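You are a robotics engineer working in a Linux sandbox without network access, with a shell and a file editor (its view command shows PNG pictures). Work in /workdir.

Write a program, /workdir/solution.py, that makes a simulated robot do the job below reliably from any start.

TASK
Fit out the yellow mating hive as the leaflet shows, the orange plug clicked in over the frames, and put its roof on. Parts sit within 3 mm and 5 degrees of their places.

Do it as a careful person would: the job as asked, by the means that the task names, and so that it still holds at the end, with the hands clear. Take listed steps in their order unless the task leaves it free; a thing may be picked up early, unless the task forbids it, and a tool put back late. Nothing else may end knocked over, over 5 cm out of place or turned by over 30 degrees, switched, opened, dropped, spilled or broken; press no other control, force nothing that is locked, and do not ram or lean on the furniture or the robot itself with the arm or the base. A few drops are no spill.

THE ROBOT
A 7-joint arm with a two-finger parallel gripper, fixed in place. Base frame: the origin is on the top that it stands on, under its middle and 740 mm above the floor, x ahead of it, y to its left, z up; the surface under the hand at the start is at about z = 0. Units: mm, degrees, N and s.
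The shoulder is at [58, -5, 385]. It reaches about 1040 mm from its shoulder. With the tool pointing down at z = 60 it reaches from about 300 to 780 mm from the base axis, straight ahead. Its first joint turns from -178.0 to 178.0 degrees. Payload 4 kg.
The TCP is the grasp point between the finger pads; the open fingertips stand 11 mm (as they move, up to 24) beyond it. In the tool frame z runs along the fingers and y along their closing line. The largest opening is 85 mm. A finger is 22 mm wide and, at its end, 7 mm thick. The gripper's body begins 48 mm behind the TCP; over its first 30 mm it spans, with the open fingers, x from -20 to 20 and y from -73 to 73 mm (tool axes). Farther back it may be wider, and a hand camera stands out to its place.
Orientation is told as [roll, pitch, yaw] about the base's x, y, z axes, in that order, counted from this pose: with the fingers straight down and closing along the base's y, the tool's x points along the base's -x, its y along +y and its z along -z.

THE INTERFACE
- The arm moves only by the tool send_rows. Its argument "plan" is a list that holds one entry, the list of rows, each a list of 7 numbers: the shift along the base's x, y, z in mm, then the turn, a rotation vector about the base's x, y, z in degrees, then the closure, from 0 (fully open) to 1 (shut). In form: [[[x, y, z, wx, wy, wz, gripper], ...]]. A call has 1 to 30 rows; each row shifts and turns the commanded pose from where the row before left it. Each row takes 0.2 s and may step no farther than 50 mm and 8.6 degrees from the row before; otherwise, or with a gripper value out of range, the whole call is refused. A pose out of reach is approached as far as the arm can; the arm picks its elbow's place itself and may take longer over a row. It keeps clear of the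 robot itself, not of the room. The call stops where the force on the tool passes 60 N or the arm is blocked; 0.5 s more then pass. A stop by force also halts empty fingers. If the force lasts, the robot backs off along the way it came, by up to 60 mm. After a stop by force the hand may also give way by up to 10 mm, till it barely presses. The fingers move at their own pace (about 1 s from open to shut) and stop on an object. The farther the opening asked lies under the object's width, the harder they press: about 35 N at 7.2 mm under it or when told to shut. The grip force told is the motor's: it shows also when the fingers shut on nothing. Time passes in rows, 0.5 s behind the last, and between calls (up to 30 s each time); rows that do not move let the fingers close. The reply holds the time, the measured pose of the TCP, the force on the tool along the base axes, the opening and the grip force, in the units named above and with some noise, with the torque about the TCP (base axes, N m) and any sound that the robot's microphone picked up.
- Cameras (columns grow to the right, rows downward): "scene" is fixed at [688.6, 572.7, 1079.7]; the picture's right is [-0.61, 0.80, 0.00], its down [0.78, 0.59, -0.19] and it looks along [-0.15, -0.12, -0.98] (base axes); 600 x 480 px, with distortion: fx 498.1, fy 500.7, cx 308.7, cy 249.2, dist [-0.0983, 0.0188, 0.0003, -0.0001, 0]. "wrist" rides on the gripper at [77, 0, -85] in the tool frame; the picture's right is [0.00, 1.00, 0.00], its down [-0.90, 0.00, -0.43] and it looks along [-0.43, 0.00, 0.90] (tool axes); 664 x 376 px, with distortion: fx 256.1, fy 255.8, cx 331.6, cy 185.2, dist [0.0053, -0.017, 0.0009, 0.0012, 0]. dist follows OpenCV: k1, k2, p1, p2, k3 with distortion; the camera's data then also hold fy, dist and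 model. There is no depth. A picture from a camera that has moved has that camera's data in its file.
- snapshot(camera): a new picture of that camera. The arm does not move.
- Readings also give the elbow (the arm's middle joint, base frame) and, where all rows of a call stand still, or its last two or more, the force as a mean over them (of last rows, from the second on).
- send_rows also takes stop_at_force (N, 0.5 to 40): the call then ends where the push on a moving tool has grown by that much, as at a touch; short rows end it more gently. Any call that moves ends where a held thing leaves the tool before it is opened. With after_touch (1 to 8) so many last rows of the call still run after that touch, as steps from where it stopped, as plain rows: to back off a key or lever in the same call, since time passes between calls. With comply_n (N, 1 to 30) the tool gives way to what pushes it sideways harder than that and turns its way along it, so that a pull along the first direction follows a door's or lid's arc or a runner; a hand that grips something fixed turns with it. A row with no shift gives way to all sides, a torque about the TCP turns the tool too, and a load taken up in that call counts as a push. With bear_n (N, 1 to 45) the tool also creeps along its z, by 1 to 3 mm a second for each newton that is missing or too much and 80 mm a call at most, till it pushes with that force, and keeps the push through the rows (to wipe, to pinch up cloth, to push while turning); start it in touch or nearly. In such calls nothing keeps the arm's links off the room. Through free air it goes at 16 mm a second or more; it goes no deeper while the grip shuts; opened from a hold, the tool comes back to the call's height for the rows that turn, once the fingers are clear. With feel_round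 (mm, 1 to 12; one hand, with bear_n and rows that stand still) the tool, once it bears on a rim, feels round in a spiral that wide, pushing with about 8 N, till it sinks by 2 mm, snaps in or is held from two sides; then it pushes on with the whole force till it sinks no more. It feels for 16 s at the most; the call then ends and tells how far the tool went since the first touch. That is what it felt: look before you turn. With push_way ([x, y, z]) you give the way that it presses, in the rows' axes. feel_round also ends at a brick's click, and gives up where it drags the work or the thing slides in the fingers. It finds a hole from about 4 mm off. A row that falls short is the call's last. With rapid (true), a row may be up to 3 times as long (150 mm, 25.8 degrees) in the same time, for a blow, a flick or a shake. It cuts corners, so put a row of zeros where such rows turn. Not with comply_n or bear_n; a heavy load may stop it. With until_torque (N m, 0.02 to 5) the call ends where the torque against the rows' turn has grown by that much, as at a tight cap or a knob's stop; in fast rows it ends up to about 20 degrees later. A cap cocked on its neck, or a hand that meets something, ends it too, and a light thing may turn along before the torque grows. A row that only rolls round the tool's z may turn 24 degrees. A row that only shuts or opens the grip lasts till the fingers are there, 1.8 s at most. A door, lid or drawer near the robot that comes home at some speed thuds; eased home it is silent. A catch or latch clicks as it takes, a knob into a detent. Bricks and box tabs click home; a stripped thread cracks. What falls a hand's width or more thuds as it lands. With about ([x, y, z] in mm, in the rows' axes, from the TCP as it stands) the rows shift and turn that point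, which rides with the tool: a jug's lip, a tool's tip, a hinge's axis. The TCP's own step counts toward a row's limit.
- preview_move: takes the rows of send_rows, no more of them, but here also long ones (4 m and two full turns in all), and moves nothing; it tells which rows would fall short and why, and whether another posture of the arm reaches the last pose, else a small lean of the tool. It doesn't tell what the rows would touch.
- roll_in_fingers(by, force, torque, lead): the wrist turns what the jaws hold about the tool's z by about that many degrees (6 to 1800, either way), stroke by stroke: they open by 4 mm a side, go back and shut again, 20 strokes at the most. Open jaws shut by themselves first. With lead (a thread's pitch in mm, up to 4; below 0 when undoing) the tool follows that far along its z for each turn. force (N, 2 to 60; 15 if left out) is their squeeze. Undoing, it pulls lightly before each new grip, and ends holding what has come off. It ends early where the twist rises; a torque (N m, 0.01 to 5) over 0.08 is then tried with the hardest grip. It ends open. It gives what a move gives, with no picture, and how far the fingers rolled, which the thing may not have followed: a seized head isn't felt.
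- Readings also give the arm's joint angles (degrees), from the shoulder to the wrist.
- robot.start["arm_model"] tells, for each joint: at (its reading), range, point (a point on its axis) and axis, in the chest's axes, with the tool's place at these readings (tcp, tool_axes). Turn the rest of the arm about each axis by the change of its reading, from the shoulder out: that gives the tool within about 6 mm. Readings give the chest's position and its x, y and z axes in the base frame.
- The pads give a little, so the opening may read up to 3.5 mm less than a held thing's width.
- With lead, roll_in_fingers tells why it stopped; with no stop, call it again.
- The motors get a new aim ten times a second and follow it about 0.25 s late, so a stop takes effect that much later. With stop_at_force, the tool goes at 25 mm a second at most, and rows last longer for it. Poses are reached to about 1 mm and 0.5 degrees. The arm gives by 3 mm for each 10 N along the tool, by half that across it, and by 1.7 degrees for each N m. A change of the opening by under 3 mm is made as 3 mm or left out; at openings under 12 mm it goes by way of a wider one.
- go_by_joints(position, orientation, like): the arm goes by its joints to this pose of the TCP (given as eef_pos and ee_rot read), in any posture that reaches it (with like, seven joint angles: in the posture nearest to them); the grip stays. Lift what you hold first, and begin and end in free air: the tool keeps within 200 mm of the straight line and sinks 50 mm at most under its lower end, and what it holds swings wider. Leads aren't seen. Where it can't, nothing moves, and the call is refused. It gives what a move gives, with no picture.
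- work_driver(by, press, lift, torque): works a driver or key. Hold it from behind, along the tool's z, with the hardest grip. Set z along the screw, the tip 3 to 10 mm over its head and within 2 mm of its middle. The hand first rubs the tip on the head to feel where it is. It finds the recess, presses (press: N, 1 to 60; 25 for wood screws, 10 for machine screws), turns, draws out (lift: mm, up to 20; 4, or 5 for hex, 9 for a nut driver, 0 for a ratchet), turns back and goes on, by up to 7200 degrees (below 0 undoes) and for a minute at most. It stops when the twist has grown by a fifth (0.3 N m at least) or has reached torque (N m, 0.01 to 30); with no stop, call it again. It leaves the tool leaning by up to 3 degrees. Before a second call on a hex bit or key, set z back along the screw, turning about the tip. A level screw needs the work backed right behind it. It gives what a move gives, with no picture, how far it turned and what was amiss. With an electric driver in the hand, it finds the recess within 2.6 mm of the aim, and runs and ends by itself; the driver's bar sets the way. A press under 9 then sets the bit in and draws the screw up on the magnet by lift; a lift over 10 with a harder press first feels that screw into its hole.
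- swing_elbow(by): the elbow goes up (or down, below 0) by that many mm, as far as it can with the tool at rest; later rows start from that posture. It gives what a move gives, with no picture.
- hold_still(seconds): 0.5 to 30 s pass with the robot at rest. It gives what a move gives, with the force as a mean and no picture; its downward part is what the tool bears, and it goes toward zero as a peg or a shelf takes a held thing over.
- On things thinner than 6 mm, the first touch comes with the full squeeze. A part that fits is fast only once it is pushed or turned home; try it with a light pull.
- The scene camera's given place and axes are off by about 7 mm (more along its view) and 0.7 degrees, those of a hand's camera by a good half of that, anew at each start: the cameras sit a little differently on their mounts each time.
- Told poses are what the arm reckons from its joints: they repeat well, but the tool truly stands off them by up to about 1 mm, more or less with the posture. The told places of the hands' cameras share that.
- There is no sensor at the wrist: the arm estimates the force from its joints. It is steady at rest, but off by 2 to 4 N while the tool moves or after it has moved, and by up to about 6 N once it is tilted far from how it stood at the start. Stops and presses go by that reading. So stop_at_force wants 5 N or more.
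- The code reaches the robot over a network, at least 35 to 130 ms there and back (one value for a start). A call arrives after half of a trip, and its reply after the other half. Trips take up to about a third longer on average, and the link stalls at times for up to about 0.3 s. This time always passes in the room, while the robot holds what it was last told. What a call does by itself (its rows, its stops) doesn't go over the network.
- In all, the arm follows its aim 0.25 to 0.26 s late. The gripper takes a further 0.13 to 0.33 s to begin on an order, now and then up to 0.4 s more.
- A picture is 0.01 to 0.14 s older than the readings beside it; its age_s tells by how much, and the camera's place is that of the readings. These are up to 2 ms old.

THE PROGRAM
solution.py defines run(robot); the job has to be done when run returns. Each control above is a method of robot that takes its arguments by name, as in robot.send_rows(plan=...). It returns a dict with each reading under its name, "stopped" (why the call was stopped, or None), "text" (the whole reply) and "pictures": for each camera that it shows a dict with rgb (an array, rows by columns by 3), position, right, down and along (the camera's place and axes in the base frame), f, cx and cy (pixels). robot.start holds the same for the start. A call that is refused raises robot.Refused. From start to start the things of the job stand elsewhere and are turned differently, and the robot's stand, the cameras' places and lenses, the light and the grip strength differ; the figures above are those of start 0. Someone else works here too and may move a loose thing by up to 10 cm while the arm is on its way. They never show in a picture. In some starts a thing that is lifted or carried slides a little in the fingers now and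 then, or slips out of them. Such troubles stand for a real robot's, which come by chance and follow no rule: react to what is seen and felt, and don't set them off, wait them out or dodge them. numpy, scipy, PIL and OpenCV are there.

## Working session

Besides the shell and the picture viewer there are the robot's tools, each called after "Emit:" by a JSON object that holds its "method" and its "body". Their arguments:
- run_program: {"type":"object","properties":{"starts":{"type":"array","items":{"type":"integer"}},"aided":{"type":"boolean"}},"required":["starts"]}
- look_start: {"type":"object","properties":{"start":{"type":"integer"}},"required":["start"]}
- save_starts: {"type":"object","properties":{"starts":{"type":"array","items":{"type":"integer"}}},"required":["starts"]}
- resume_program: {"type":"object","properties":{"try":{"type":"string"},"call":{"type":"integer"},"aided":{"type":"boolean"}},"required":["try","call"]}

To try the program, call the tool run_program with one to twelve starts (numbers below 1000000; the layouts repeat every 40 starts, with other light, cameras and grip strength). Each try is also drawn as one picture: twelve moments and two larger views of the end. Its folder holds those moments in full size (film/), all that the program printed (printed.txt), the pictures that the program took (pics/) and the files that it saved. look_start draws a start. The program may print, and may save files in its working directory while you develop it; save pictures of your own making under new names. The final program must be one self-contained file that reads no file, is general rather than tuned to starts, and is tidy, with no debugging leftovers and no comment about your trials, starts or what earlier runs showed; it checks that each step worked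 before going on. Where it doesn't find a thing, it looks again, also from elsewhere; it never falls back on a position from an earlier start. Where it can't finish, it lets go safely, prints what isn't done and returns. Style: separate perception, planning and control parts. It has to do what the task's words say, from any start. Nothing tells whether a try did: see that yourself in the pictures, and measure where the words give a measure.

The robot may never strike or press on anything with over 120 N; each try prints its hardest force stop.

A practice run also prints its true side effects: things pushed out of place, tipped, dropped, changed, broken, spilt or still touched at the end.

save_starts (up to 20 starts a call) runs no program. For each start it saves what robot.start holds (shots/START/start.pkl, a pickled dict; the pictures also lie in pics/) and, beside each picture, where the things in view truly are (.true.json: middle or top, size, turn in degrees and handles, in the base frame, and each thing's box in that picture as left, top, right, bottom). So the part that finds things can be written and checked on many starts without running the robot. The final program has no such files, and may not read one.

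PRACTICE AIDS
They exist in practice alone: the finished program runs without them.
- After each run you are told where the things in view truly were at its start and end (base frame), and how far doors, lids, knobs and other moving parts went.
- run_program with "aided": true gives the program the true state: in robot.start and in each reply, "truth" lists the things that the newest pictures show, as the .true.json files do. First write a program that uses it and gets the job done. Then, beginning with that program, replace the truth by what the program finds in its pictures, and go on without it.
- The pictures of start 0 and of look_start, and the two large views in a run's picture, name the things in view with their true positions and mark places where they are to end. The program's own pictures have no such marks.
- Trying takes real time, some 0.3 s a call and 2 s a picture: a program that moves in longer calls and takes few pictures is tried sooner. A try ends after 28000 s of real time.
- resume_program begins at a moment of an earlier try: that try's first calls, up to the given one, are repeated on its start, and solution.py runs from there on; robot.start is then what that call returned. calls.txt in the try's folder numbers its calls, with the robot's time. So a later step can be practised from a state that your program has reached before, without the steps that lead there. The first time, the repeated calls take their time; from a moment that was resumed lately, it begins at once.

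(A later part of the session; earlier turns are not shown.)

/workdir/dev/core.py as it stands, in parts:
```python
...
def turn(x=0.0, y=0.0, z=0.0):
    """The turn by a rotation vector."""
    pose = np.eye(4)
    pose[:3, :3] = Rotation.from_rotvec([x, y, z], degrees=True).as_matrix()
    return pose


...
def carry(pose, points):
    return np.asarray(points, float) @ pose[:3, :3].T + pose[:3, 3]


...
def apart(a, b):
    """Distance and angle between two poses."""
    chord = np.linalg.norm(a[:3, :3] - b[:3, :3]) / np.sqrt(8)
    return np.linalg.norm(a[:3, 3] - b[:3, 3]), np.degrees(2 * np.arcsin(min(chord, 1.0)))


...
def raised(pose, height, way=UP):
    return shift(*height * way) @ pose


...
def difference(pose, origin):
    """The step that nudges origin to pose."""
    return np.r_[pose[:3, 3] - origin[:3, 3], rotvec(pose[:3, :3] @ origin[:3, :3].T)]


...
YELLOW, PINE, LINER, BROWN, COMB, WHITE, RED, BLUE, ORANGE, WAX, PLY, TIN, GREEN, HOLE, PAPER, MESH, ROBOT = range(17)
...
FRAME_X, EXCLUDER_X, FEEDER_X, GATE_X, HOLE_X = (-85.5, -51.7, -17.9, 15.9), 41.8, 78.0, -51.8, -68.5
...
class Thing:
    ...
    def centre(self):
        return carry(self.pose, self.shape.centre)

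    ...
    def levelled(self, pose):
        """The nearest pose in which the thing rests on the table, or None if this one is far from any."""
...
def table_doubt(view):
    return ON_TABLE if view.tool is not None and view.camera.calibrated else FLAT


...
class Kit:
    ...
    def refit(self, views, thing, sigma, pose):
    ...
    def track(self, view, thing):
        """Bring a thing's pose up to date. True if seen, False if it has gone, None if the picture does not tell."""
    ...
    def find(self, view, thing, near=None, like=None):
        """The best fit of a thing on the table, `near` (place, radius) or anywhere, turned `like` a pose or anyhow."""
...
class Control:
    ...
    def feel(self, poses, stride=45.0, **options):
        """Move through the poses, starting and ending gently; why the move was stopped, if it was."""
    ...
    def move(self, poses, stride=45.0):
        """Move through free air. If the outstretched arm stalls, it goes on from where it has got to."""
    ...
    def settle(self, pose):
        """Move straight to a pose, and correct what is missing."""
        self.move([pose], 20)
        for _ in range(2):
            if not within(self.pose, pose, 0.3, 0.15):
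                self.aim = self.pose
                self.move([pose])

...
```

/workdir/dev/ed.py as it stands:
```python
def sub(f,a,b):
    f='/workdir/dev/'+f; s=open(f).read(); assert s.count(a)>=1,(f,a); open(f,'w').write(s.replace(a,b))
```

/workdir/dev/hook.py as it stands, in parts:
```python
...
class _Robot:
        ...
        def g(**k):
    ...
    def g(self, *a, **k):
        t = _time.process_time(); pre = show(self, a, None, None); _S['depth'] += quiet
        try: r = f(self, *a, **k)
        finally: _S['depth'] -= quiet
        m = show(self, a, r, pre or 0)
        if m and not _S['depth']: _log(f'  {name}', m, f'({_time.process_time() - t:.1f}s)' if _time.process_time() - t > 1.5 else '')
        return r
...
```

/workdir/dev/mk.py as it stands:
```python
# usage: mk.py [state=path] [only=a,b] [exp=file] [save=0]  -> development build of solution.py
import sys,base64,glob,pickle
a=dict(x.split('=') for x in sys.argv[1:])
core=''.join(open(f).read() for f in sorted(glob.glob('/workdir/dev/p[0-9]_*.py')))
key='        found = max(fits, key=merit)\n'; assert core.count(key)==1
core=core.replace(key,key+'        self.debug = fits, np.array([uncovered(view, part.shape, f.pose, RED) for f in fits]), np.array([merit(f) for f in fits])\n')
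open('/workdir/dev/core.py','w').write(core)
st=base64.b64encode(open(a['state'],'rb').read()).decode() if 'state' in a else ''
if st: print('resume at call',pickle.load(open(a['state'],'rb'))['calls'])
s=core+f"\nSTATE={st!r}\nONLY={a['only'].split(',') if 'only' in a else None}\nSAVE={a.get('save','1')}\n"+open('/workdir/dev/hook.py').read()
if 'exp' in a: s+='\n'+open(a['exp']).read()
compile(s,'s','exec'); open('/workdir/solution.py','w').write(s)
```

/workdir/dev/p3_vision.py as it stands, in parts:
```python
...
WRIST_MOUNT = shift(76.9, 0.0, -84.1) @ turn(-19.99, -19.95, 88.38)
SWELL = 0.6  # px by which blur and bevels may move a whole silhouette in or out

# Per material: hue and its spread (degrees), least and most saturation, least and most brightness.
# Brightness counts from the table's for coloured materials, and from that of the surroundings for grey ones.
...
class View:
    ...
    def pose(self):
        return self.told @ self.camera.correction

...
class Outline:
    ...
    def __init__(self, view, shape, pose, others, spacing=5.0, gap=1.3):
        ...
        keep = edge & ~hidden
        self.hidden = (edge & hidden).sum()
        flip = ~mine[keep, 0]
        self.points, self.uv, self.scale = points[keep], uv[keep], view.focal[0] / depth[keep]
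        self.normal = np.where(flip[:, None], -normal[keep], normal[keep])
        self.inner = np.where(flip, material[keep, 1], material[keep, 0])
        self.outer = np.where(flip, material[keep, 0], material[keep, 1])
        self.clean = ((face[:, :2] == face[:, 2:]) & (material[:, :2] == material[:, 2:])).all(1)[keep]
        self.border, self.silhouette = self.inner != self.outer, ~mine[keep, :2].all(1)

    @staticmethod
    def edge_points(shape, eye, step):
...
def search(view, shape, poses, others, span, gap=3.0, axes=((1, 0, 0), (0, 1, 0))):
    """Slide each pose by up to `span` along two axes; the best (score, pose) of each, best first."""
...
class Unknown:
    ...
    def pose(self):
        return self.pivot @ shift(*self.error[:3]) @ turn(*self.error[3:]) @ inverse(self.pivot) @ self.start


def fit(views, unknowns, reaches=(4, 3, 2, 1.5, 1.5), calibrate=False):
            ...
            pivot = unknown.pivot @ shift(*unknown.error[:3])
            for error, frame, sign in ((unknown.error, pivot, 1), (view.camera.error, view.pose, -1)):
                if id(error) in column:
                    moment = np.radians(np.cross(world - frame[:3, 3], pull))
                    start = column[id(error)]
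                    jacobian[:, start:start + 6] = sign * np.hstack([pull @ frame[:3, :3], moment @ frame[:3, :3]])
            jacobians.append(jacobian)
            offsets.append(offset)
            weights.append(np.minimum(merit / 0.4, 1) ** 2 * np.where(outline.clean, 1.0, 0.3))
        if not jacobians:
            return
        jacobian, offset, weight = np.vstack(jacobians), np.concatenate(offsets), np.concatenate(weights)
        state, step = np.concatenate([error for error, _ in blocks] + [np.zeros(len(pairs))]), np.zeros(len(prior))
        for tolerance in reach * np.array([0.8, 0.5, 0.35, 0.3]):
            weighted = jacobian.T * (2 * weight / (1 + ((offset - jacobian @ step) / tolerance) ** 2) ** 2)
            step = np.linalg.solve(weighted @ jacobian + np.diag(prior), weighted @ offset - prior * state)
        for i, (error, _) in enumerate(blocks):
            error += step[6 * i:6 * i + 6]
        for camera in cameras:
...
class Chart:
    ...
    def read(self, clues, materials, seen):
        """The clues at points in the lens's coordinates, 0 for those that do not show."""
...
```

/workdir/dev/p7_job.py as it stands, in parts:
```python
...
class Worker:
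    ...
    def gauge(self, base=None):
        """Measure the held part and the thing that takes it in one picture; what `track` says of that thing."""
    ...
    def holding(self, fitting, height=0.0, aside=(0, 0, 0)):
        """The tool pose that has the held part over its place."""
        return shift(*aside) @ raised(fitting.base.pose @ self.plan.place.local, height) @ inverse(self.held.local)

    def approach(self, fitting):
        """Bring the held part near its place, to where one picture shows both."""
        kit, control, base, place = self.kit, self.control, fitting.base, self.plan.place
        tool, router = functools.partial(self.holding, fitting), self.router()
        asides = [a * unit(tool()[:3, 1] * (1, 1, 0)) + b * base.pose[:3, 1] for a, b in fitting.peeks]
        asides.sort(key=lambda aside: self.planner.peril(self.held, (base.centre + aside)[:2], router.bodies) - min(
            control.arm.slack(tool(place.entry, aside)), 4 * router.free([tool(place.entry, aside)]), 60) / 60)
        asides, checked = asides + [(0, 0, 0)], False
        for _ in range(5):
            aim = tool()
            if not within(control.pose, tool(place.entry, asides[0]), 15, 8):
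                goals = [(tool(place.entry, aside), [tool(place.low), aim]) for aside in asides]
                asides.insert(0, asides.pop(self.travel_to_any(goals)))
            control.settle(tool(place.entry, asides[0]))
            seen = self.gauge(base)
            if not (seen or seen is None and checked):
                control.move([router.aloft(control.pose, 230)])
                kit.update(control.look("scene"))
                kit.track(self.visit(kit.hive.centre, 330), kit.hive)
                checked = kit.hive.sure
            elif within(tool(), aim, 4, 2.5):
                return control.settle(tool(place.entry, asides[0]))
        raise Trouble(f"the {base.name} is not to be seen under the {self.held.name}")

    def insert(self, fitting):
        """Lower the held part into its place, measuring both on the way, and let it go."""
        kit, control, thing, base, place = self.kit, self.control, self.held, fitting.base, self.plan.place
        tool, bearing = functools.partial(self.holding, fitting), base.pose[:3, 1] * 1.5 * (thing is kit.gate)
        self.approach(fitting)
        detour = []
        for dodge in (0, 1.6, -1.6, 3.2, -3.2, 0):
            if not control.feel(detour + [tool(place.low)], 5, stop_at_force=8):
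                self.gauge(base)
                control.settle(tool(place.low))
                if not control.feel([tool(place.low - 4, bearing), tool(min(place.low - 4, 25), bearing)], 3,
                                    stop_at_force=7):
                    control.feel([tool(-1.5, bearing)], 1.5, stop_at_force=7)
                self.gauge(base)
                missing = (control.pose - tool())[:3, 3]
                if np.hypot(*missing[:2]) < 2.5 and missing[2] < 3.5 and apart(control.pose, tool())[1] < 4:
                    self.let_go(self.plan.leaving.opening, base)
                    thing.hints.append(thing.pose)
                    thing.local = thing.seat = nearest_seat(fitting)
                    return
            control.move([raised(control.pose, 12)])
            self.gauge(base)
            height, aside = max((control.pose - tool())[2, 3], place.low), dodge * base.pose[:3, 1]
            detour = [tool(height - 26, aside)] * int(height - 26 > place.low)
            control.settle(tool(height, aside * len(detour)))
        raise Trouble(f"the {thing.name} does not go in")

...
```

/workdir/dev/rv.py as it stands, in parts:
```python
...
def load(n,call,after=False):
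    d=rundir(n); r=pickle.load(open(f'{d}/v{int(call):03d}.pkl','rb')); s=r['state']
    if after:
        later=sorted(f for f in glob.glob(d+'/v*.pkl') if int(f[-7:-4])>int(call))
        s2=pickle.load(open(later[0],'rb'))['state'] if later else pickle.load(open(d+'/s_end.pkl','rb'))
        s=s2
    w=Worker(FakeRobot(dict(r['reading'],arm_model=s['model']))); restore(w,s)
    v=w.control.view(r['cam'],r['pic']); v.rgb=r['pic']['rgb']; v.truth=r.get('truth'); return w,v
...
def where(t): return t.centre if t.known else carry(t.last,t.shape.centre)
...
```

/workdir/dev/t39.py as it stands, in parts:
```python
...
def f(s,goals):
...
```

```bash
cd /workdir/dev; export OMP_NUM_THREADS=1; python mk.py >/dev/null; for s in 51 48; do awk '/== plug/{p=1} /== roof/{p=0} p' ../runs/027_start$s/log.txt | cut -c1-170 | grep -v -E "plan |find" | head -48; echo; done
```

```text
[409  560s] == plug cpu 74
[411  562s]  > pinch plug
[415  571s]   track hive W True sh 0.84 n 110.0 moved 1.1 0.1 TRUE[-0.6  0.4 -0.1] 
[415  571s]   track leaflet W False sh 0.00 n 69.0 moved 0.0 0.0 TRUE[  5.4 -27.3   1.1] 
[415  571s]  > doubt leaflet
[415  571s]   track plug W True sh 0.59 n 78.0 moved 4.4 6.1 TRUE[-2.1  1.2  2.6] 
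[417  572s]  > pinch plug
[422  580s]   track hive W True sh 0.84 n 189.0 moved 0.4 0.1 TRUE[-0.4  0.  -0.1] 
[422  580s]   track plug W True sh 0.52 n 79.0 moved 0.6 2.2 TRUE[-1.6  1.4  2.5] 
[430  589s]   set_opening width 27.9 F [0.3, -1.2, -1.3] 
[431  591s]  > insert plug
[439  600s]   gauge plug True pick 15 sh 0.71 dpart [-2.   0.1 -0.4 -0.5 28.8  0.1] in hive [-91.5 -37.2 147.1   6.8  28.3 -29.4] TRUE[ 0.3 -1.3  0.1] (2.0s)
[439  600s]   track hive W True sh 0.97 n 210.0 moved 1.1 0.1 TRUE[ 0.6  0.  -0.6] 
[439  600s]   track crown board W True sh 0.98 n 343.0 moved 1.6 0.3 local [ -0.9   0.9 107.6   0.1  -0.2  -0.1] TRUE[ 0.9 -0.5 -0.2] 
[445  608s]   gauge plug True pick 0 sh 0.75 dpart [ 0.1 -0.3 -0.1 -0.5 -0.2 -0. ] in hive [-46.9  39.5 147.1  -0.5   0.1 -29.9] TRUE[ 0.3 -0.5 -0.2] (1.9s)
[445  608s]   track hive W True sh 0.96 n 182.0 moved 0.8 0.2 TRUE[ 0.9 -0.2  0. ] 
[445  608s]   track crown board W True sh 0.88 n 190.0 moved 0.9 0.2 local [ -0.1   0.6 107.8   0.    0.   -0.2] TRUE[ 0.5 -0.5  0.2] 
[451  616s]   gauge plug True pick 0 sh 0.70 dpart [ 0.1  0.3  0.  -0.3  0.   0. ] in hive [-68.2   1.1 136.9  -0.1   0.1 -30.1] TRUE[-0.2 -1.1 -0.3] (1.5s)
[451  616s]   track hive W True sh 0.96 n 173.0 moved 1.1 0.1 TRUE[-0.1 -0.4 -0.4] 
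[451  616s]   track crown board W True sh 0.86 n 254.0 moved 2.1 0.2 local [ -2.1   0.8 107.5   0.   -0.1  -0.4] TRUE[ 1.6 -0.6  0.1] 
[456  621s]    ! send_rows {'stop_at_force': 7} stopped in row 13: touch [] F [-3.2, -3.3, 5.0] z 133.7
[458  625s]   gauge plug True pick 0 sh 0.64 dpart [ 0.1  0.1  0.1  0.  -0.1  0. ] in hive [-70.4   2.2 118.9   0.3  -0.  -30.1] TRUE[ 0.2 -1.2  0.3] (1.7s)
[458  625s]   track hive W True sh 0.96 n 183.0 moved 0.6 0.0 TRUE[ 0.5 -0.3 -0.5] 
[458  625s]   track crown board W True sh 0.78 n 308.0 moved 0.5 0.6 local [ -2.    1.3 107.5   0.   -0.    0.2] TRUE[ 2.1 -1.1  0. ] 
[461  629s]   gauge plug True pick 0 sh 0.65 dpart [-0.1 -0.2 -0.1 -0.2  0.3  0. ] in hive [-70.    0.8 130.4   0.    0.2 -30.1] TRUE[ 0.2 -0.8 -0.2] (1.8s)
[461  629s]   track hive W True sh 0.96 n 218.0 moved 0.3 0.0 TRUE[ 0.6 -0.1 -0.4] 
[461  629s]   track crown board W True sh 0.87 n 282.0 moved 0.7 0.5 local [ -1.5   0.9 107.5   0.    0.1  -0.2] TRUE[ 1.6 -0.6  0.1] 
[467  635s]   gauge plug True pick 0 sh 0.72 dpart [ 0.   0.   0.  -0.2  0.   0. ] in hive [-69.9   1.7 136.5  -0.2   0.2 -30.1] TRUE[ 0.3 -0.5 -0.3] (1.6s)
[467  635s]   track hive W True sh 0.94 n 210.0 moved 0.8 0.0 TRUE[-0.1 -0.1 -0.5] 
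[467  635s]   track crown board W True sh 0.84 n 255.0 moved 0.4 0.1 local [ -1.8   0.8 107.5  -0.   -0.   -0.3] TRUE[ 1.3 -0.5  0. ] 
[472  640s]    ! send_rows {'stop_at_force': 7} stopped in row 13: touch [] F [-1.7, -3.1, 3.3] z 133.3
[474  644s]   gauge plug True pick 0 sh 0.63 dpart [ 0.1  0.   0.  -0.  -0.2 -0. ] in hive [-70.6   2.2 118.4   0.5  -0.1 -30.1] TRUE[ 0.3 -0.9  0.8] (1.9s)
[474  644s]   track hive W True sh 0.96 n 183.0 moved 0.8 0.0 TRUE[ 0.7 -0.2 -0.3] 
[474  644s]   track crown board W True sh 0.79 n 330.0 moved 0.1 0.7 local [ -1.8   0.9 107.4   0.1  -0.2   0.4] TRUE[ 2.  -0.6  0.3] 
[477  648s]   gauge plug True pick 0 sh 0.61 dpart [-0.1 -0.  -0.1 -0.1  0.4  0. ] in hive [-69.9   1.2 130.2   0.    0.6 -30.2] TRUE[ 0.3 -0.2  0.1] (1.9s)
[477  648s]   track hive W True sh 0.96 n 194.0 moved 0.1 0.0 TRUE[ 0.7 -0.2 -0.4] 
[477  648s]   track crown board W True sh 0.90 n 274.0 moved 0.5 0.8 local [ -1.3   0.9 107.5  -0.    0.1  -0.3] TRUE[ 1.5 -0.6  0.1] 
[483  654s]   gauge plug True pick 0 sh 0.76 dpart [ 0.  -0.   0.  -0.2 -0.1 -0. ] in hive [-69.5   0.8 136.6  -0.4  -0.2 -30.2] TRUE[ 0.9 -0.8  0.6] (1.5s)
[483  654s]   track hive W True sh 0.96 n 197.0 moved 0.4 0.0 TRUE[ 0.3 -0.3 -0.3] 
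[483  654s]   track crown board W True sh 0.85 n 246.0 moved 0.7 0.2 local [ -2.    0.8 107.5   0.   -0.1  -0.4] TRUE[ 1.8 -0.6  0.3] 
[488  659s]    ! send_rows {'stop_at_force': 7} stopped in row 14: touch [] F [-0.6, -2.9, 1.6] z 133.5
[490  663s]   gauge plug True pick 0 sh 0.69 dpart [ 0. -0.  0. -0.  0.  0.] in hive [-69.9   1.7 118.6   0.5   0.3 -30.4] TRUE[ 0.  -0.7 -0.3] (1.7s)
[490  663s]   track hive W True sh 0.96 n 184.0 moved 0.3 0.0 TRUE[ 0.5 -0.2 -0.5] 
[490  663s]   track crown board W True sh 0.79 n 310.0 moved 0.3 0.8 local [ -1.9   1.1 107.5   0.   -0.1   0.4] TRUE[ 2.  -0.8  0. ] 
[493  667s]   gauge plug True pick 0 sh 0.67 dpart [-0.1  0.  -0.  -0.   0.2  0. ] in hive [-69.8   1.8 130.2   0.4   0.3 -30.4] TRUE[ 0.2 -0.8 -0.1] (1.8s)
[493  667s]   track hive W True sh 0.97 n 204.0 moved 0.1 0.0 TRUE[ 0.4 -0.3 -0.5] 
[493  667s]   track crown board W True sh 0.84 n 297.0 moved 0.4 0.4 local [ -1.7   0.9 107.6   0.   -0.   -0.1] TRUE[ 1.6 -0.7 -0.1] 
[499  673s]   gauge plug True pick 0 sh 0.78 dpart [ 0.1 -0.   0.  -0.1 -0.3 -0. ] in hive [-69.9   0.9 136.5  -0.1   0.  -30.3] TRUE[-0.  -0.9 -0.4] (1.6s)

[420  612s] == plug cpu 87
[422  613s]  > pinch plug
[425  620s]    swing [-2.5 -2.2 -5.   0.3  2.5 -1.6 -2.8]
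[428  626s]   track plug W True sh 0.58 n 79.0 moved 4.5 7.5 TRUE[1.1 0.3 2.5] 
[430  627s]  > pinch plug
[433  633s]    swing [ 0.4  0.   0.8  0.1 -0.4 -0.5  0.5]
[437  650s]   track plug W True sh 0.52 n 94.0 moved 1.1 4.2 TRUE[-0.   0.3  2.6] 
[445  660s]   set_opening width 27.5 F [-0.9, 0.3, 1.7] 
[446  662s]  > insert plug
[454  671s]   gauge plug True pick 1 sh 0.78 dpart [-2.5 -0.1  1.  -0.3 27.4  0.1] in hive [-112.4   -2.   149.   -21.4   21.1   88. ] TRUE[-0.4  0.9 -0.1] 
[454  671s]   track hive W True sh 0.77 n 508.0 moved 0.3 0.2 TRUE[-0.4  0.8 -0.3] 
[454  671s]   track crown board W True sh 0.89 n 362.0 moved 0.6 0.5 local [ -0.    0.4 107.6   0.   -0.3   0.1] TRUE[0.9 0.5 0. ] 
[460  678s]   gauge plug True pick 0 sh 0.72 dpart [-0.2 -0.1 -0.  -0.1  0.5  0. ] in hive [-113.2    0.4  147.8   -0.6    0.3   90.3] TRUE[ 0.3  1.  -0.4] (1.6s)
[460  678s]   track hive W True sh 0.97 n 377.0 moved 0.8 0.1 TRUE[ 0.3  0.6 -0.6] 
[460  678s]   track crown board W True sh 0.71 n 403.0 moved 1.3 0.3 local [  0.3   1.5 106.9  -0.1  -0.3  -0.2] TRUE[ 1.3 -0.5  0.5] 
[466  686s]   gauge plug True pick 0 sh 0.75 dpart [ 0.2 -0.1 -0.3 -0.3 -0.1 -0. ] in hive [-67.6   2.4 135.5  -0.4  -0.6  89.9] TRUE[ 0.5  1.5 -0.5] 
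[466  686s]   track hive W True sh 0.98 n 284.0 moved 0.4 0.1 TRUE[ 0.3  1.  -0.4] 
[466  686s]   track crown board W True sh 0.71 n 406.0 moved 1.6 0.6 local [ -0.1   0.1 107.8  -0.4  -0.1   0.2] TRUE[ 1.6  1.  -0.2] 
[471  691s]    ! send_rows {'stop_at_force': 7} stopped in row 14: touch [] F [1.4, 1.6, 2.8] z 139.8
[473  696s]   gauge plug True pick 0 sh 0.71 dpart [ 0.1  0.1  0.1 -0.1  0.   0. ] in hive [-68.3  -0.  115.6  -0.4   0.2  90.5] TRUE[ 0.4  1.  -0.3] 
[473  696s]   track hive W True sh 0.97 n 216.0 moved 1.1 0.2 TRUE[0.5 0.1 0.3] 
[473  696s]   track crown board W True sh 0.80 n 290.0 moved 1.2 1.7 local [ -0.4   1.4 108.3   0.7  -0.7  -0.9] TRUE[ 2.1 -1.  -0.1] 
[476  699s]   gauge plug True pick 0 sh 0.66 dpart [ 0.   0.1 -0.2 -0.3  0.4  0. ] in hive [-68.6  -0.7 127.7  -1.1   0.2  90.4] TRUE[0.9 0.9 0.1] (1.8s)
[476  699s]   track hive W True sh 0.96 n 214.0 moved 0.3 0.1 TRUE[0.7 0.3 0.3] 
[476  699s]   track crown board W True sh 0.75 n 379.0 moved 0.4 0.2 local [ -0.1   1.1 108.5   0.7  -0.9  -0.9] TRUE[ 1.  -0.6 -0.2] 
[482  706s]   gauge plug True pick 0 sh 0.73 dpart [ 0.  -0.   0.  -0.3 -0.1 -0. ] in hive [-68.8   2.1 137.5  -0.4  -1.3  89.1] TRUE[ 0.8  1.1 -0.7] 
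[482  706s]   track hive W True sh 0.95 n 202.0 moved 0.3 0.0 TRUE[0.4 0.2 0.2] 
[482  706s]   track crown board W True sh 0.76 n 409.0 moved 1.0 1.4 local [  0.4   0.7 107.7  -0.2  -0.   -0. ] TRUE[ 0.2 -0.3  0.5] 
[487  711s]    ! send_rows {'stop_at_force': 7} stopped in row 13: touch [] F [-0.3, -0.8, 0.2] z 142.2
[489  715s]   gauge plug True pick 0 sh 0.69 dpart [-0.   0.3 -0.1 -0.   0.3  0. ] in hive [-68.2   1.  118.5  -0.7   0.2  89.7] TRUE[0.2 1.3 0.3] (1.6s)
[489  715s]   track hive W True sh 0.96 n 321.0 moved 0.9 0.2 TRUE[ 0.1  0.8 -0.4] 
[489  715s]   track crown board W True sh 0.73 n 301.0 moved 1.7 0.9 local [ -0.5   2.2 107.6   0.4  -0.5  -0.6] TRUE[ 0.8 -0.1 -0. ] 
[492  719s]   gauge plug True pick 0 sh 0.72 dpart [ 0.1 -0.2  0.1 -0.1 -0.1 -0. ] in hive [-68.7   2.3 130.   -0.7   0.3  89.8] TRUE[0.3 1.6 0.2] 
[492  719s]   track hive W True sh 0.96 n 209.0 moved 0.7 0.2 TRUE[0.5 0.5 0.2] 
[492  719s]   track crown board W True sh 0.74 n 403.0 moved 2.7 0.6 local [ -0.2  -0.6 107.8   0.1  -0.3  -0.1] TRUE[1.  2.2 0.4] 
[498  725s]   gauge plug True pick 0 sh 0.74 dpart [ 0.1 -0.  -0.  -0.1 -0.2 -0. ] in hive [-68.9  -0.2 135.5   0.4  -1.1  89.7] TRUE[1.  1.6 0.3] 
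[498  725s]   track hive W True sh 0.98 n 341.0 moved 0.6 0.2 TRUE[ 0.2  0.9 -0.2] 
[498  725s]   track crown board W True sh 0.76 n 393.0 moved 0.8 0.4 local [ -0.1   0.1 107.8  -0.1   0.    0.1] TRUE[0.6 2.  0. ] 
[503  730s]    ! send_rows {'stop_at_force': 7} stopped in row 14: touch [] F [0.1, 0.5, 2.7] z 139.8
[505  734s]   gauge plug True pick 0 sh 0.72 dpart [ 0.1  0.4  0.1 -0.  -0.2  0. ] in hive [-69.2   0.3 115.9   0.2   0.2  90.3] TRUE[ 1.2  1.5 -0.4] 
[505  734s]   track hive W True sh 0.97 n 214.0 moved 1.3 0.1 TRUE[1.  0.  0.3] 
[505  734s]   track crown board W True sh 0.77 n 289.0 moved 1.5 1.5 local [ -0.3   1.5 108.5   0.7  -0.8  -0.9] TRUE[ 1.5 -0.2 -1.2] 
[508  738s]   gauge plug True pick 0 sh 0.64 dpart [-0.  -0.3 -0.2 -0.   0.3  0. ] in hive [-67.6  -0.5 127.9  -0.1   0.3  90.2] TRUE[0.4 1.6 0. ] (1.6s)
[508  738s]   track hive W True sh 0.97 n 211.0 moved 0.5 0.1 TRUE[0.6 0.3 0.3] 
[508  738s]   track crown board W True sh 0.73 n 375.0 moved 0.1 0.1 local [ -0.2   1.5 108.5   0.8  -0.8  -0.8] TRUE[ 1.   0.1 -0.2] 
[514  744s]   gauge plug True pick 0 sh 0.76 dpart [-0.1  0.   0.1 -0.   0.1  0. ] in hive [-68.7   2.2 136.3  -0.1  -1.5  89.1] TRUE[ 0.7  1.1 -0.5] 
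[514  744s]   track hive W True sh 0.96 n 203.0 moved 0.4 0.1 TRUE[0.5 0.7 0.2] 
[514  744s]   track crown board W True sh 0.75 n 398.0 moved 0.9 1.2 local [ -0.1   1.2 107.6  -0.1  -0.2  -0.1] TRUE[0.7 0.5 0.6] 
```

```bash
cd /workdir/dev; export OMP_NUM_THREADS=1; cat ed.py; python - <<'E'
from ed import sub
sub('p3_vision.py','''        self.border, self.silhouette = self.inner != self.outer, ~mine[keep, :2].all(1)
''','''        self.border, self.silhouette = self.inner != self.outer, ~mine[keep, :2].all(1)
        self.hole = ((self.inner == HOLE) | (self.outer == HOLE)) & self.border & ~self.silhouette
''')
sub('p3_vision.py','''            weights.append(np.minimum(merit / 0.4, 1) ** 2 * np.where(outline.clean, 1.0, 0.3))
''','''            weights.append(np.minimum(merit / 0.4, 1) ** 2 * np.where(outline.clean, 1.0, 0.3)
                           * np.where(outline.hole, HOLE_WEIGHT, 1.0))
''')
sub('p3_vision.py','''SWELL = 0.6  # px by which blur and bevels may move a whole silhouette in or out
''','''SWELL = 0.6  # px by which blur and bevels may move a whole silhouette in or out
HOLE_WEIGHT = 10.0  # the edge of a hole counts for more than others: no shadow or gap runs beside it
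''')
E
python mk.py >/dev/null
cat > t44.py <<'E'
from rv import *
import re,core
R={}
for d in sorted(glob.glob('/workdir/runs/02[67]_start*')):
    s=d.split('start')[-1]; run=int(d.split('/')[-1][:3]); L=open(d+'/log.txt').read()
    m=re.search(r'\[\s*(\d+)[^\n]*> insert plug',L)
    if not m: continue
    a=int(m.group(1)); n=0
    for c in sorted(int(f[-7:-4]) for f in glob.glob(d+'/v*.pkl')):
        if c<a or n>=3: continue
        out=[]
        for wt in (1,10,30):
            core.HOLE_WEIGHT=wt
            w,v=load(f'{run}.{s}',c); k=w.kit
            if v.tool is None or w.held is not k.plug: break
            k.plug.local=load(f'{run}.{s}',c,True)[0].kit.plug.local
            T={x['name']:x for x in v.truth}
            tb=[x for x in v.truth if 'board' in x['name']]; tp=[x for x in v.truth if x['name'].split()[-1]=='plug']
            if not tb or not tp: break
            k.track(v,k.hive); r=k.track(v,k.board)
            hole=carry(k.board.pose,(HOLE_X,0,6)); yaw=tb[0].get('turn')
            th=np.array(tb[0]['centre'])+(carry(turn(z=yaw),(HOLE_X,0,0)) if np.dot(carry(turn(z=yaw),(1,0,0)),k.board.pose[:3,0])>0 else -carry(turn(z=yaw),(HOLE_X,0,0)))
            e=((th-hole)-(np.array(tp[0]['centre'])-k.plug.centre))[:2]; out.append(np.linalg.norm(e))
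        if len(out)==3: n+=1; R.setdefault(f'{run}.{s}',[]).append(out)
    if f'{run}.{s}' in R: print(run,s,np.array(R[f'{run}.{s}']).T.round(1).tolist(),flush=True)
A=np.vstack(list(R.values())); print(A.mean(0).round(2).tolist(),np.percentile(A,90,axis=0).round(2).tolist(),A.max(0).round(2).tolist())
E
python - <<'E'
import pickle
r=pickle.load(open('/workdir/runs/027_start51/v451.pkl','rb')); print([x for x in r['truth'] if 'board' in x['name'] or 'plug' in x['name']])
E
```

```text
def sub(f,a,b):
    f='/workdir/dev/'+f; s=open(f).read(); assert s.count(a)>=1,(f,a); open(f,'w').write(s.replace(a,b))
[{'name': 'plywood crown board', 'centre': [491.0, 452.0, 120.0], 'size': [228.0, 134.0, 23.0], 'yaw': 9.0, 'tilt': 0, 'foot_top_z': [108.0, 131.0]}, {'name': 'orange cell plug', 'centre': [423.0, 441.0, 135.0], 'size': [28.0, 28.0, 35.0], 'yaw': 159.0, 'tilt': 2, 'foot_top_z': [117.0, 153.0]}, {'name': 'wooden plug rest', 'centre': [230.0, 245.0, 12.0], 'size': [48.0, 48.0, 24.0], 'yaw': 180.0, 'tilt': 0, 'foot_top_z': [0.0, 24.0]}]
```

```bash
cd /workdir/dev; export OMP_NUM_THREADS=1; sed -i "s/tb\[0\].get('turn')/tb[0]['yaw']/" t44.py; time python t44.py
```

```text
26 46 [[0.3, 0.4, 0.3], [0.3, 0.6, 0.3], [0.4, 0.7, 0.3]]
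26 49 [[0.4, 0.3, 69.6], [0.3, 0.8, 69.6], [0.2, 0.9, 69.6]]
26 54 [[0.4, 1.1, 48.3], [0.3, 1.7, 47.3], [0.3, 1.7, 48.6]]
26 56 [[1.9, 1.3, 47.8], [1.9, 1.7, 47.9], [1.7, 1.7, 47.9]]
26 57 [[2.5, 1.8, 2.5], [2.2, 1.7, 2.5], [2.1, 1.7, 2.5]]
26 71 [[0.2, 0.3, 2.5], [0.5, 0.3, 2.9], [0.5, 0.3, 2.9]]
26 73 [[1.8, 2.1, 70.5], [2.0, 2.1, 70.5], [2.0, 2.1, 70.6]]
27 40 [[0.9, 0.4, 0.6], [0.9, 0.4, 0.9], [0.9, 0.4, 1.0]]
27 43 [[1.5, 0.8, 5.7], [1.5, 0.8, 5.7], [1.5, 0.9, 5.8]]
27 47 [[0.9, 1.0, 0.7], [0.9, 1.0, 1.4], [0.9, 1.0, 1.5]]
27 48 [[1.3, 1.9, 1.1], [1.5, 3.0, 1.2], [1.5, 1.7, 1.2]]
27 50 [[0.6, 0.6, 0.8], [0.6, 0.6, 1.3], [0.6, 0.6, 1.4]]
27 51 [[0.9, 0.2, 1.8], [0.9, 0.2, 1.0], [0.9, 0.2, 0.9]]
27 52 [[1.7, 1.3, 29.1], [1.7, 0.9, 28.8], [1.7, 0.5, 28.9]]
27 58 [[0.8, 0.9, 1.4], [0.8, 0.9, 0.9], [0.8, 0.9, 0.8]]
27 59 [[0.8, 0.6, 0.4], [0.8, 0.6, 0.4], [0.8, 0.6, 0.4]]
27 61 [[1.0, 1.0, 0.5], [1.4, 1.0, 0.5], [1.4, 1.0, 0.5]]
27 62 [[0.4, 1.0, 1.5], [0.4, 1.0, 0.4], [0.4, 1.0, 1.1]]
27 63 [[0.4, 0.5, 0.8], [0.4, 0.5, 0.6], [0.4, 0.5, 1.6]]
[5.65, 5.67, 5.7] [3.77, 4.09, 4.05] [70.49, 70.49, 70.59]
real	0m29.414s
user	0m29.315s
sys	0m0.276s
```

```bash
cd /workdir/dev; export OMP_NUM_THREADS=1; python rv.py 27.48 3 3 plug 75 460r 460a 466r 466a 473r 473a && echo ok
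```

```text
ok
```

View /workdir/view/a.png

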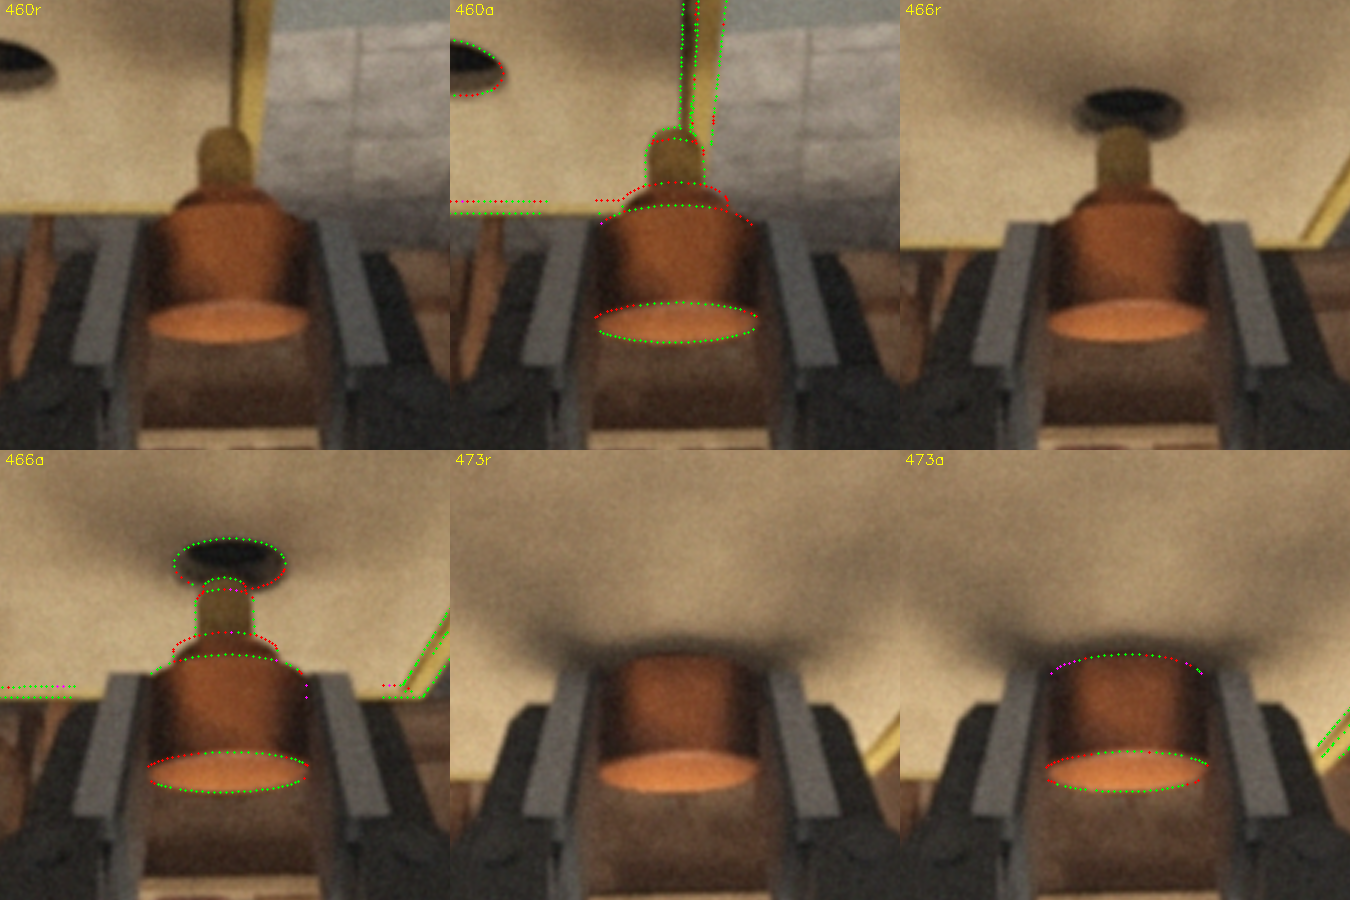

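```bash
cd /workdir/dev; export OMP_NUM_THREADS=1; python - <<'E'
from ed import sub
sub('p3_vision.py','''        self.hole = ((self.inner == HOLE) | (self.outer == HOLE)) & self.border & ~self.silhouette
''','')
sub('p3_vision.py','''np.where(outline.clean, 1.0, 0.3)
                           * np.where(outline.hole, HOLE_WEIGHT, 1.0))
''','''np.where(outline.clean, 1.0, 0.3))
''')
sub('p3_vision.py','''HOLE_WEIGHT = 10.0  # the edge of a hole counts for more than others: no shadow or gap runs beside it
''','')
sub('p7_job.py','''    def insert(self, fitting):
''','''    def arrived(self, fitting):
        """Whether the hand has brought the held part to its place."""
        missing = difference(self.control.pose, self.holding(fitting))
        return np.hypot(*missing[:2]) < 2.5 and missing[2] < 3.5 and np.linalg.norm(missing[3:]) < 4

    def grope(self, fitting):
        """While the plug's collar rests on the rim of the hole, which it hides, set it down a little to the side."""
        control, tool = self.control, functools.partial(self.holding, fitting)
        for angle in (0, 180, 60, 240, 120, 300):
            if 3.5 <= (control.pose - tool())[2, 3] < 8:
                aside = carry(turn(z=angle), (1.5, 0, 0))
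                control.move([raised(control.pose, 5)])
                control.settle(tool(9, aside))
                control.feel([tool(-1.5, aside)], 1.5, stop_at_force=7)
        return self.arrived(fitting)

    def insert(self, fitting):
''')
sub('p7_job.py','''                self.gauge(base)
                missing = (control.pose - tool())[:3, 3]
                if np.hypot(*missing[:2]) < 2.5 and missing[2] < 3.5 and apart(control.pose, tool())[1] < 4:
''','''                if not (thing is kit.plug and self.grope(fitting)):
                    self.gauge(base)
                if self.arrived(fitting):
''')
E
python mk.py >/dev/null
cat > t45.py <<'E'
from rv import *
import re,core,time
for d in sorted(glob.glob('/workdir/runs/02[67]_start*')):
    s=d.split('start')[-1]; run=int(d.split('/')[-1][:3]); L=open(d+'/log.txt').read()
    if '== plug' not in L: continue
    m=re.search(r'\[\s*(\d+)[^\n]*track plug W[^\n]*',L[L.index('== plug'):])
    if not m: continue
    c=int(m.group(1)); w,v=load(f'{run}.{s}',c); k=w.kit; t=k.plug
    if t.carrier is not None: continue
    level=t.levelled(t.pose)
    if level is None: print(run,s,'not level'); continue
    f=k.refit([v],t,table_doubt(v),level); t0=time.time(); g=k.find(v,t,(t.centre[:2],150)); tp=[x for x in v.truth if x['name'].split()[-1]=='plug']
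    tilt=lambda P: np.degrees(np.arccos(P[2,2])).round()
    print(run,s,c,'true tilt',tp and (tp[0]['tilt'],tp[0]['centre'][2]),f'refit {f.share:.2f} {f.count} {tilt(f.pose)} find {g.share:.2f} {g.count} {g.pose is not None and tilt(g.pose)} {time.time()-t0:.1f}s')
E
python t45.py
```

```text
26 45 1464 true tilt (91, 14.0) refit 0.76 94.0 90.0 find 0.77 93 90.0 0.6s
26 46 388 true tilt (91, 14.0) refit 0.80 107.0 90.0 find 0.81 106 90.0 0.5s
26 49 365 true tilt (91, 14.0) refit 0.78 110.0 90.0 find 0.79 109 90.0 0.6s
26 54 393 true tilt (91, 14.0) refit 0.84 114.0 90.0 find 0.84 115 90.0 0.6s
26 56 383 true tilt (91, 14.0) refit 0.83 95.0 90.0 find 0.84 93 90.0 0.5s
26 57 585 true tilt (91, 14.0) refit 0.67 67.0 63.0 find 0.88 92 90.0 0.5s
26 71 410 true tilt (91, 14.0) refit 0.87 103.0 90.0 find 0.87 103 90.0 0.5s
26 73 399 true tilt (91, 14.0) refit 0.10 89.0 63.0 find 0.87 91 90.0 0.4s
27 40 476 true tilt (91, 14.0) refit 0.77 102.0 90.0 find 0.78 105 90.0 0.5s
27 43 414 true tilt (91, 14.0) refit 0.88 97.0 90.0 find 0.88 98 90.0 0.4s
27 47 363 true tilt (91, 14.0) refit 0.89 103.0 90.0 find 0.89 102 90.0 0.4s
27 48 428 true tilt (91, 14.0) refit 0.58 79.0 63.0 find 0.78 92 90.0 0.4s
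27 50 561 true tilt (91, 14.0) refit 0.89 98.0 90.0 find 0.89 98 90.0 0.4s
27 51 415 true tilt (91, 14.0) refit 0.59 78.0 63.0 find 0.91 94 90.0 0.4s
27 52 403 true tilt (91, 14.0) refit 0.73 107.0 63.0 find 0.78 120 90.0 0.4s
27 58 426 true tilt (91, 14.0) refit 0.41 99.0 63.0 find 0.89 100 90.0 0.4s
27 59 398 true tilt (91, 14.0) refit 0.83 99.0 90.0 find 0.82 99 90.0 0.4s
27 61 389 true tilt (91, 14.0) refit 0.78 90.0 90.0 find 0.80 93 90.0 0.4s
27 62 415 true tilt (91, 14.0) refit 0.87 90.0 90.0 find 0.87 91 90.0 0.4s
27 63 393 true tilt (91, 14.0) refit 0.87 109.0 90.0 find 0.88 108 90.0 0.4s
```

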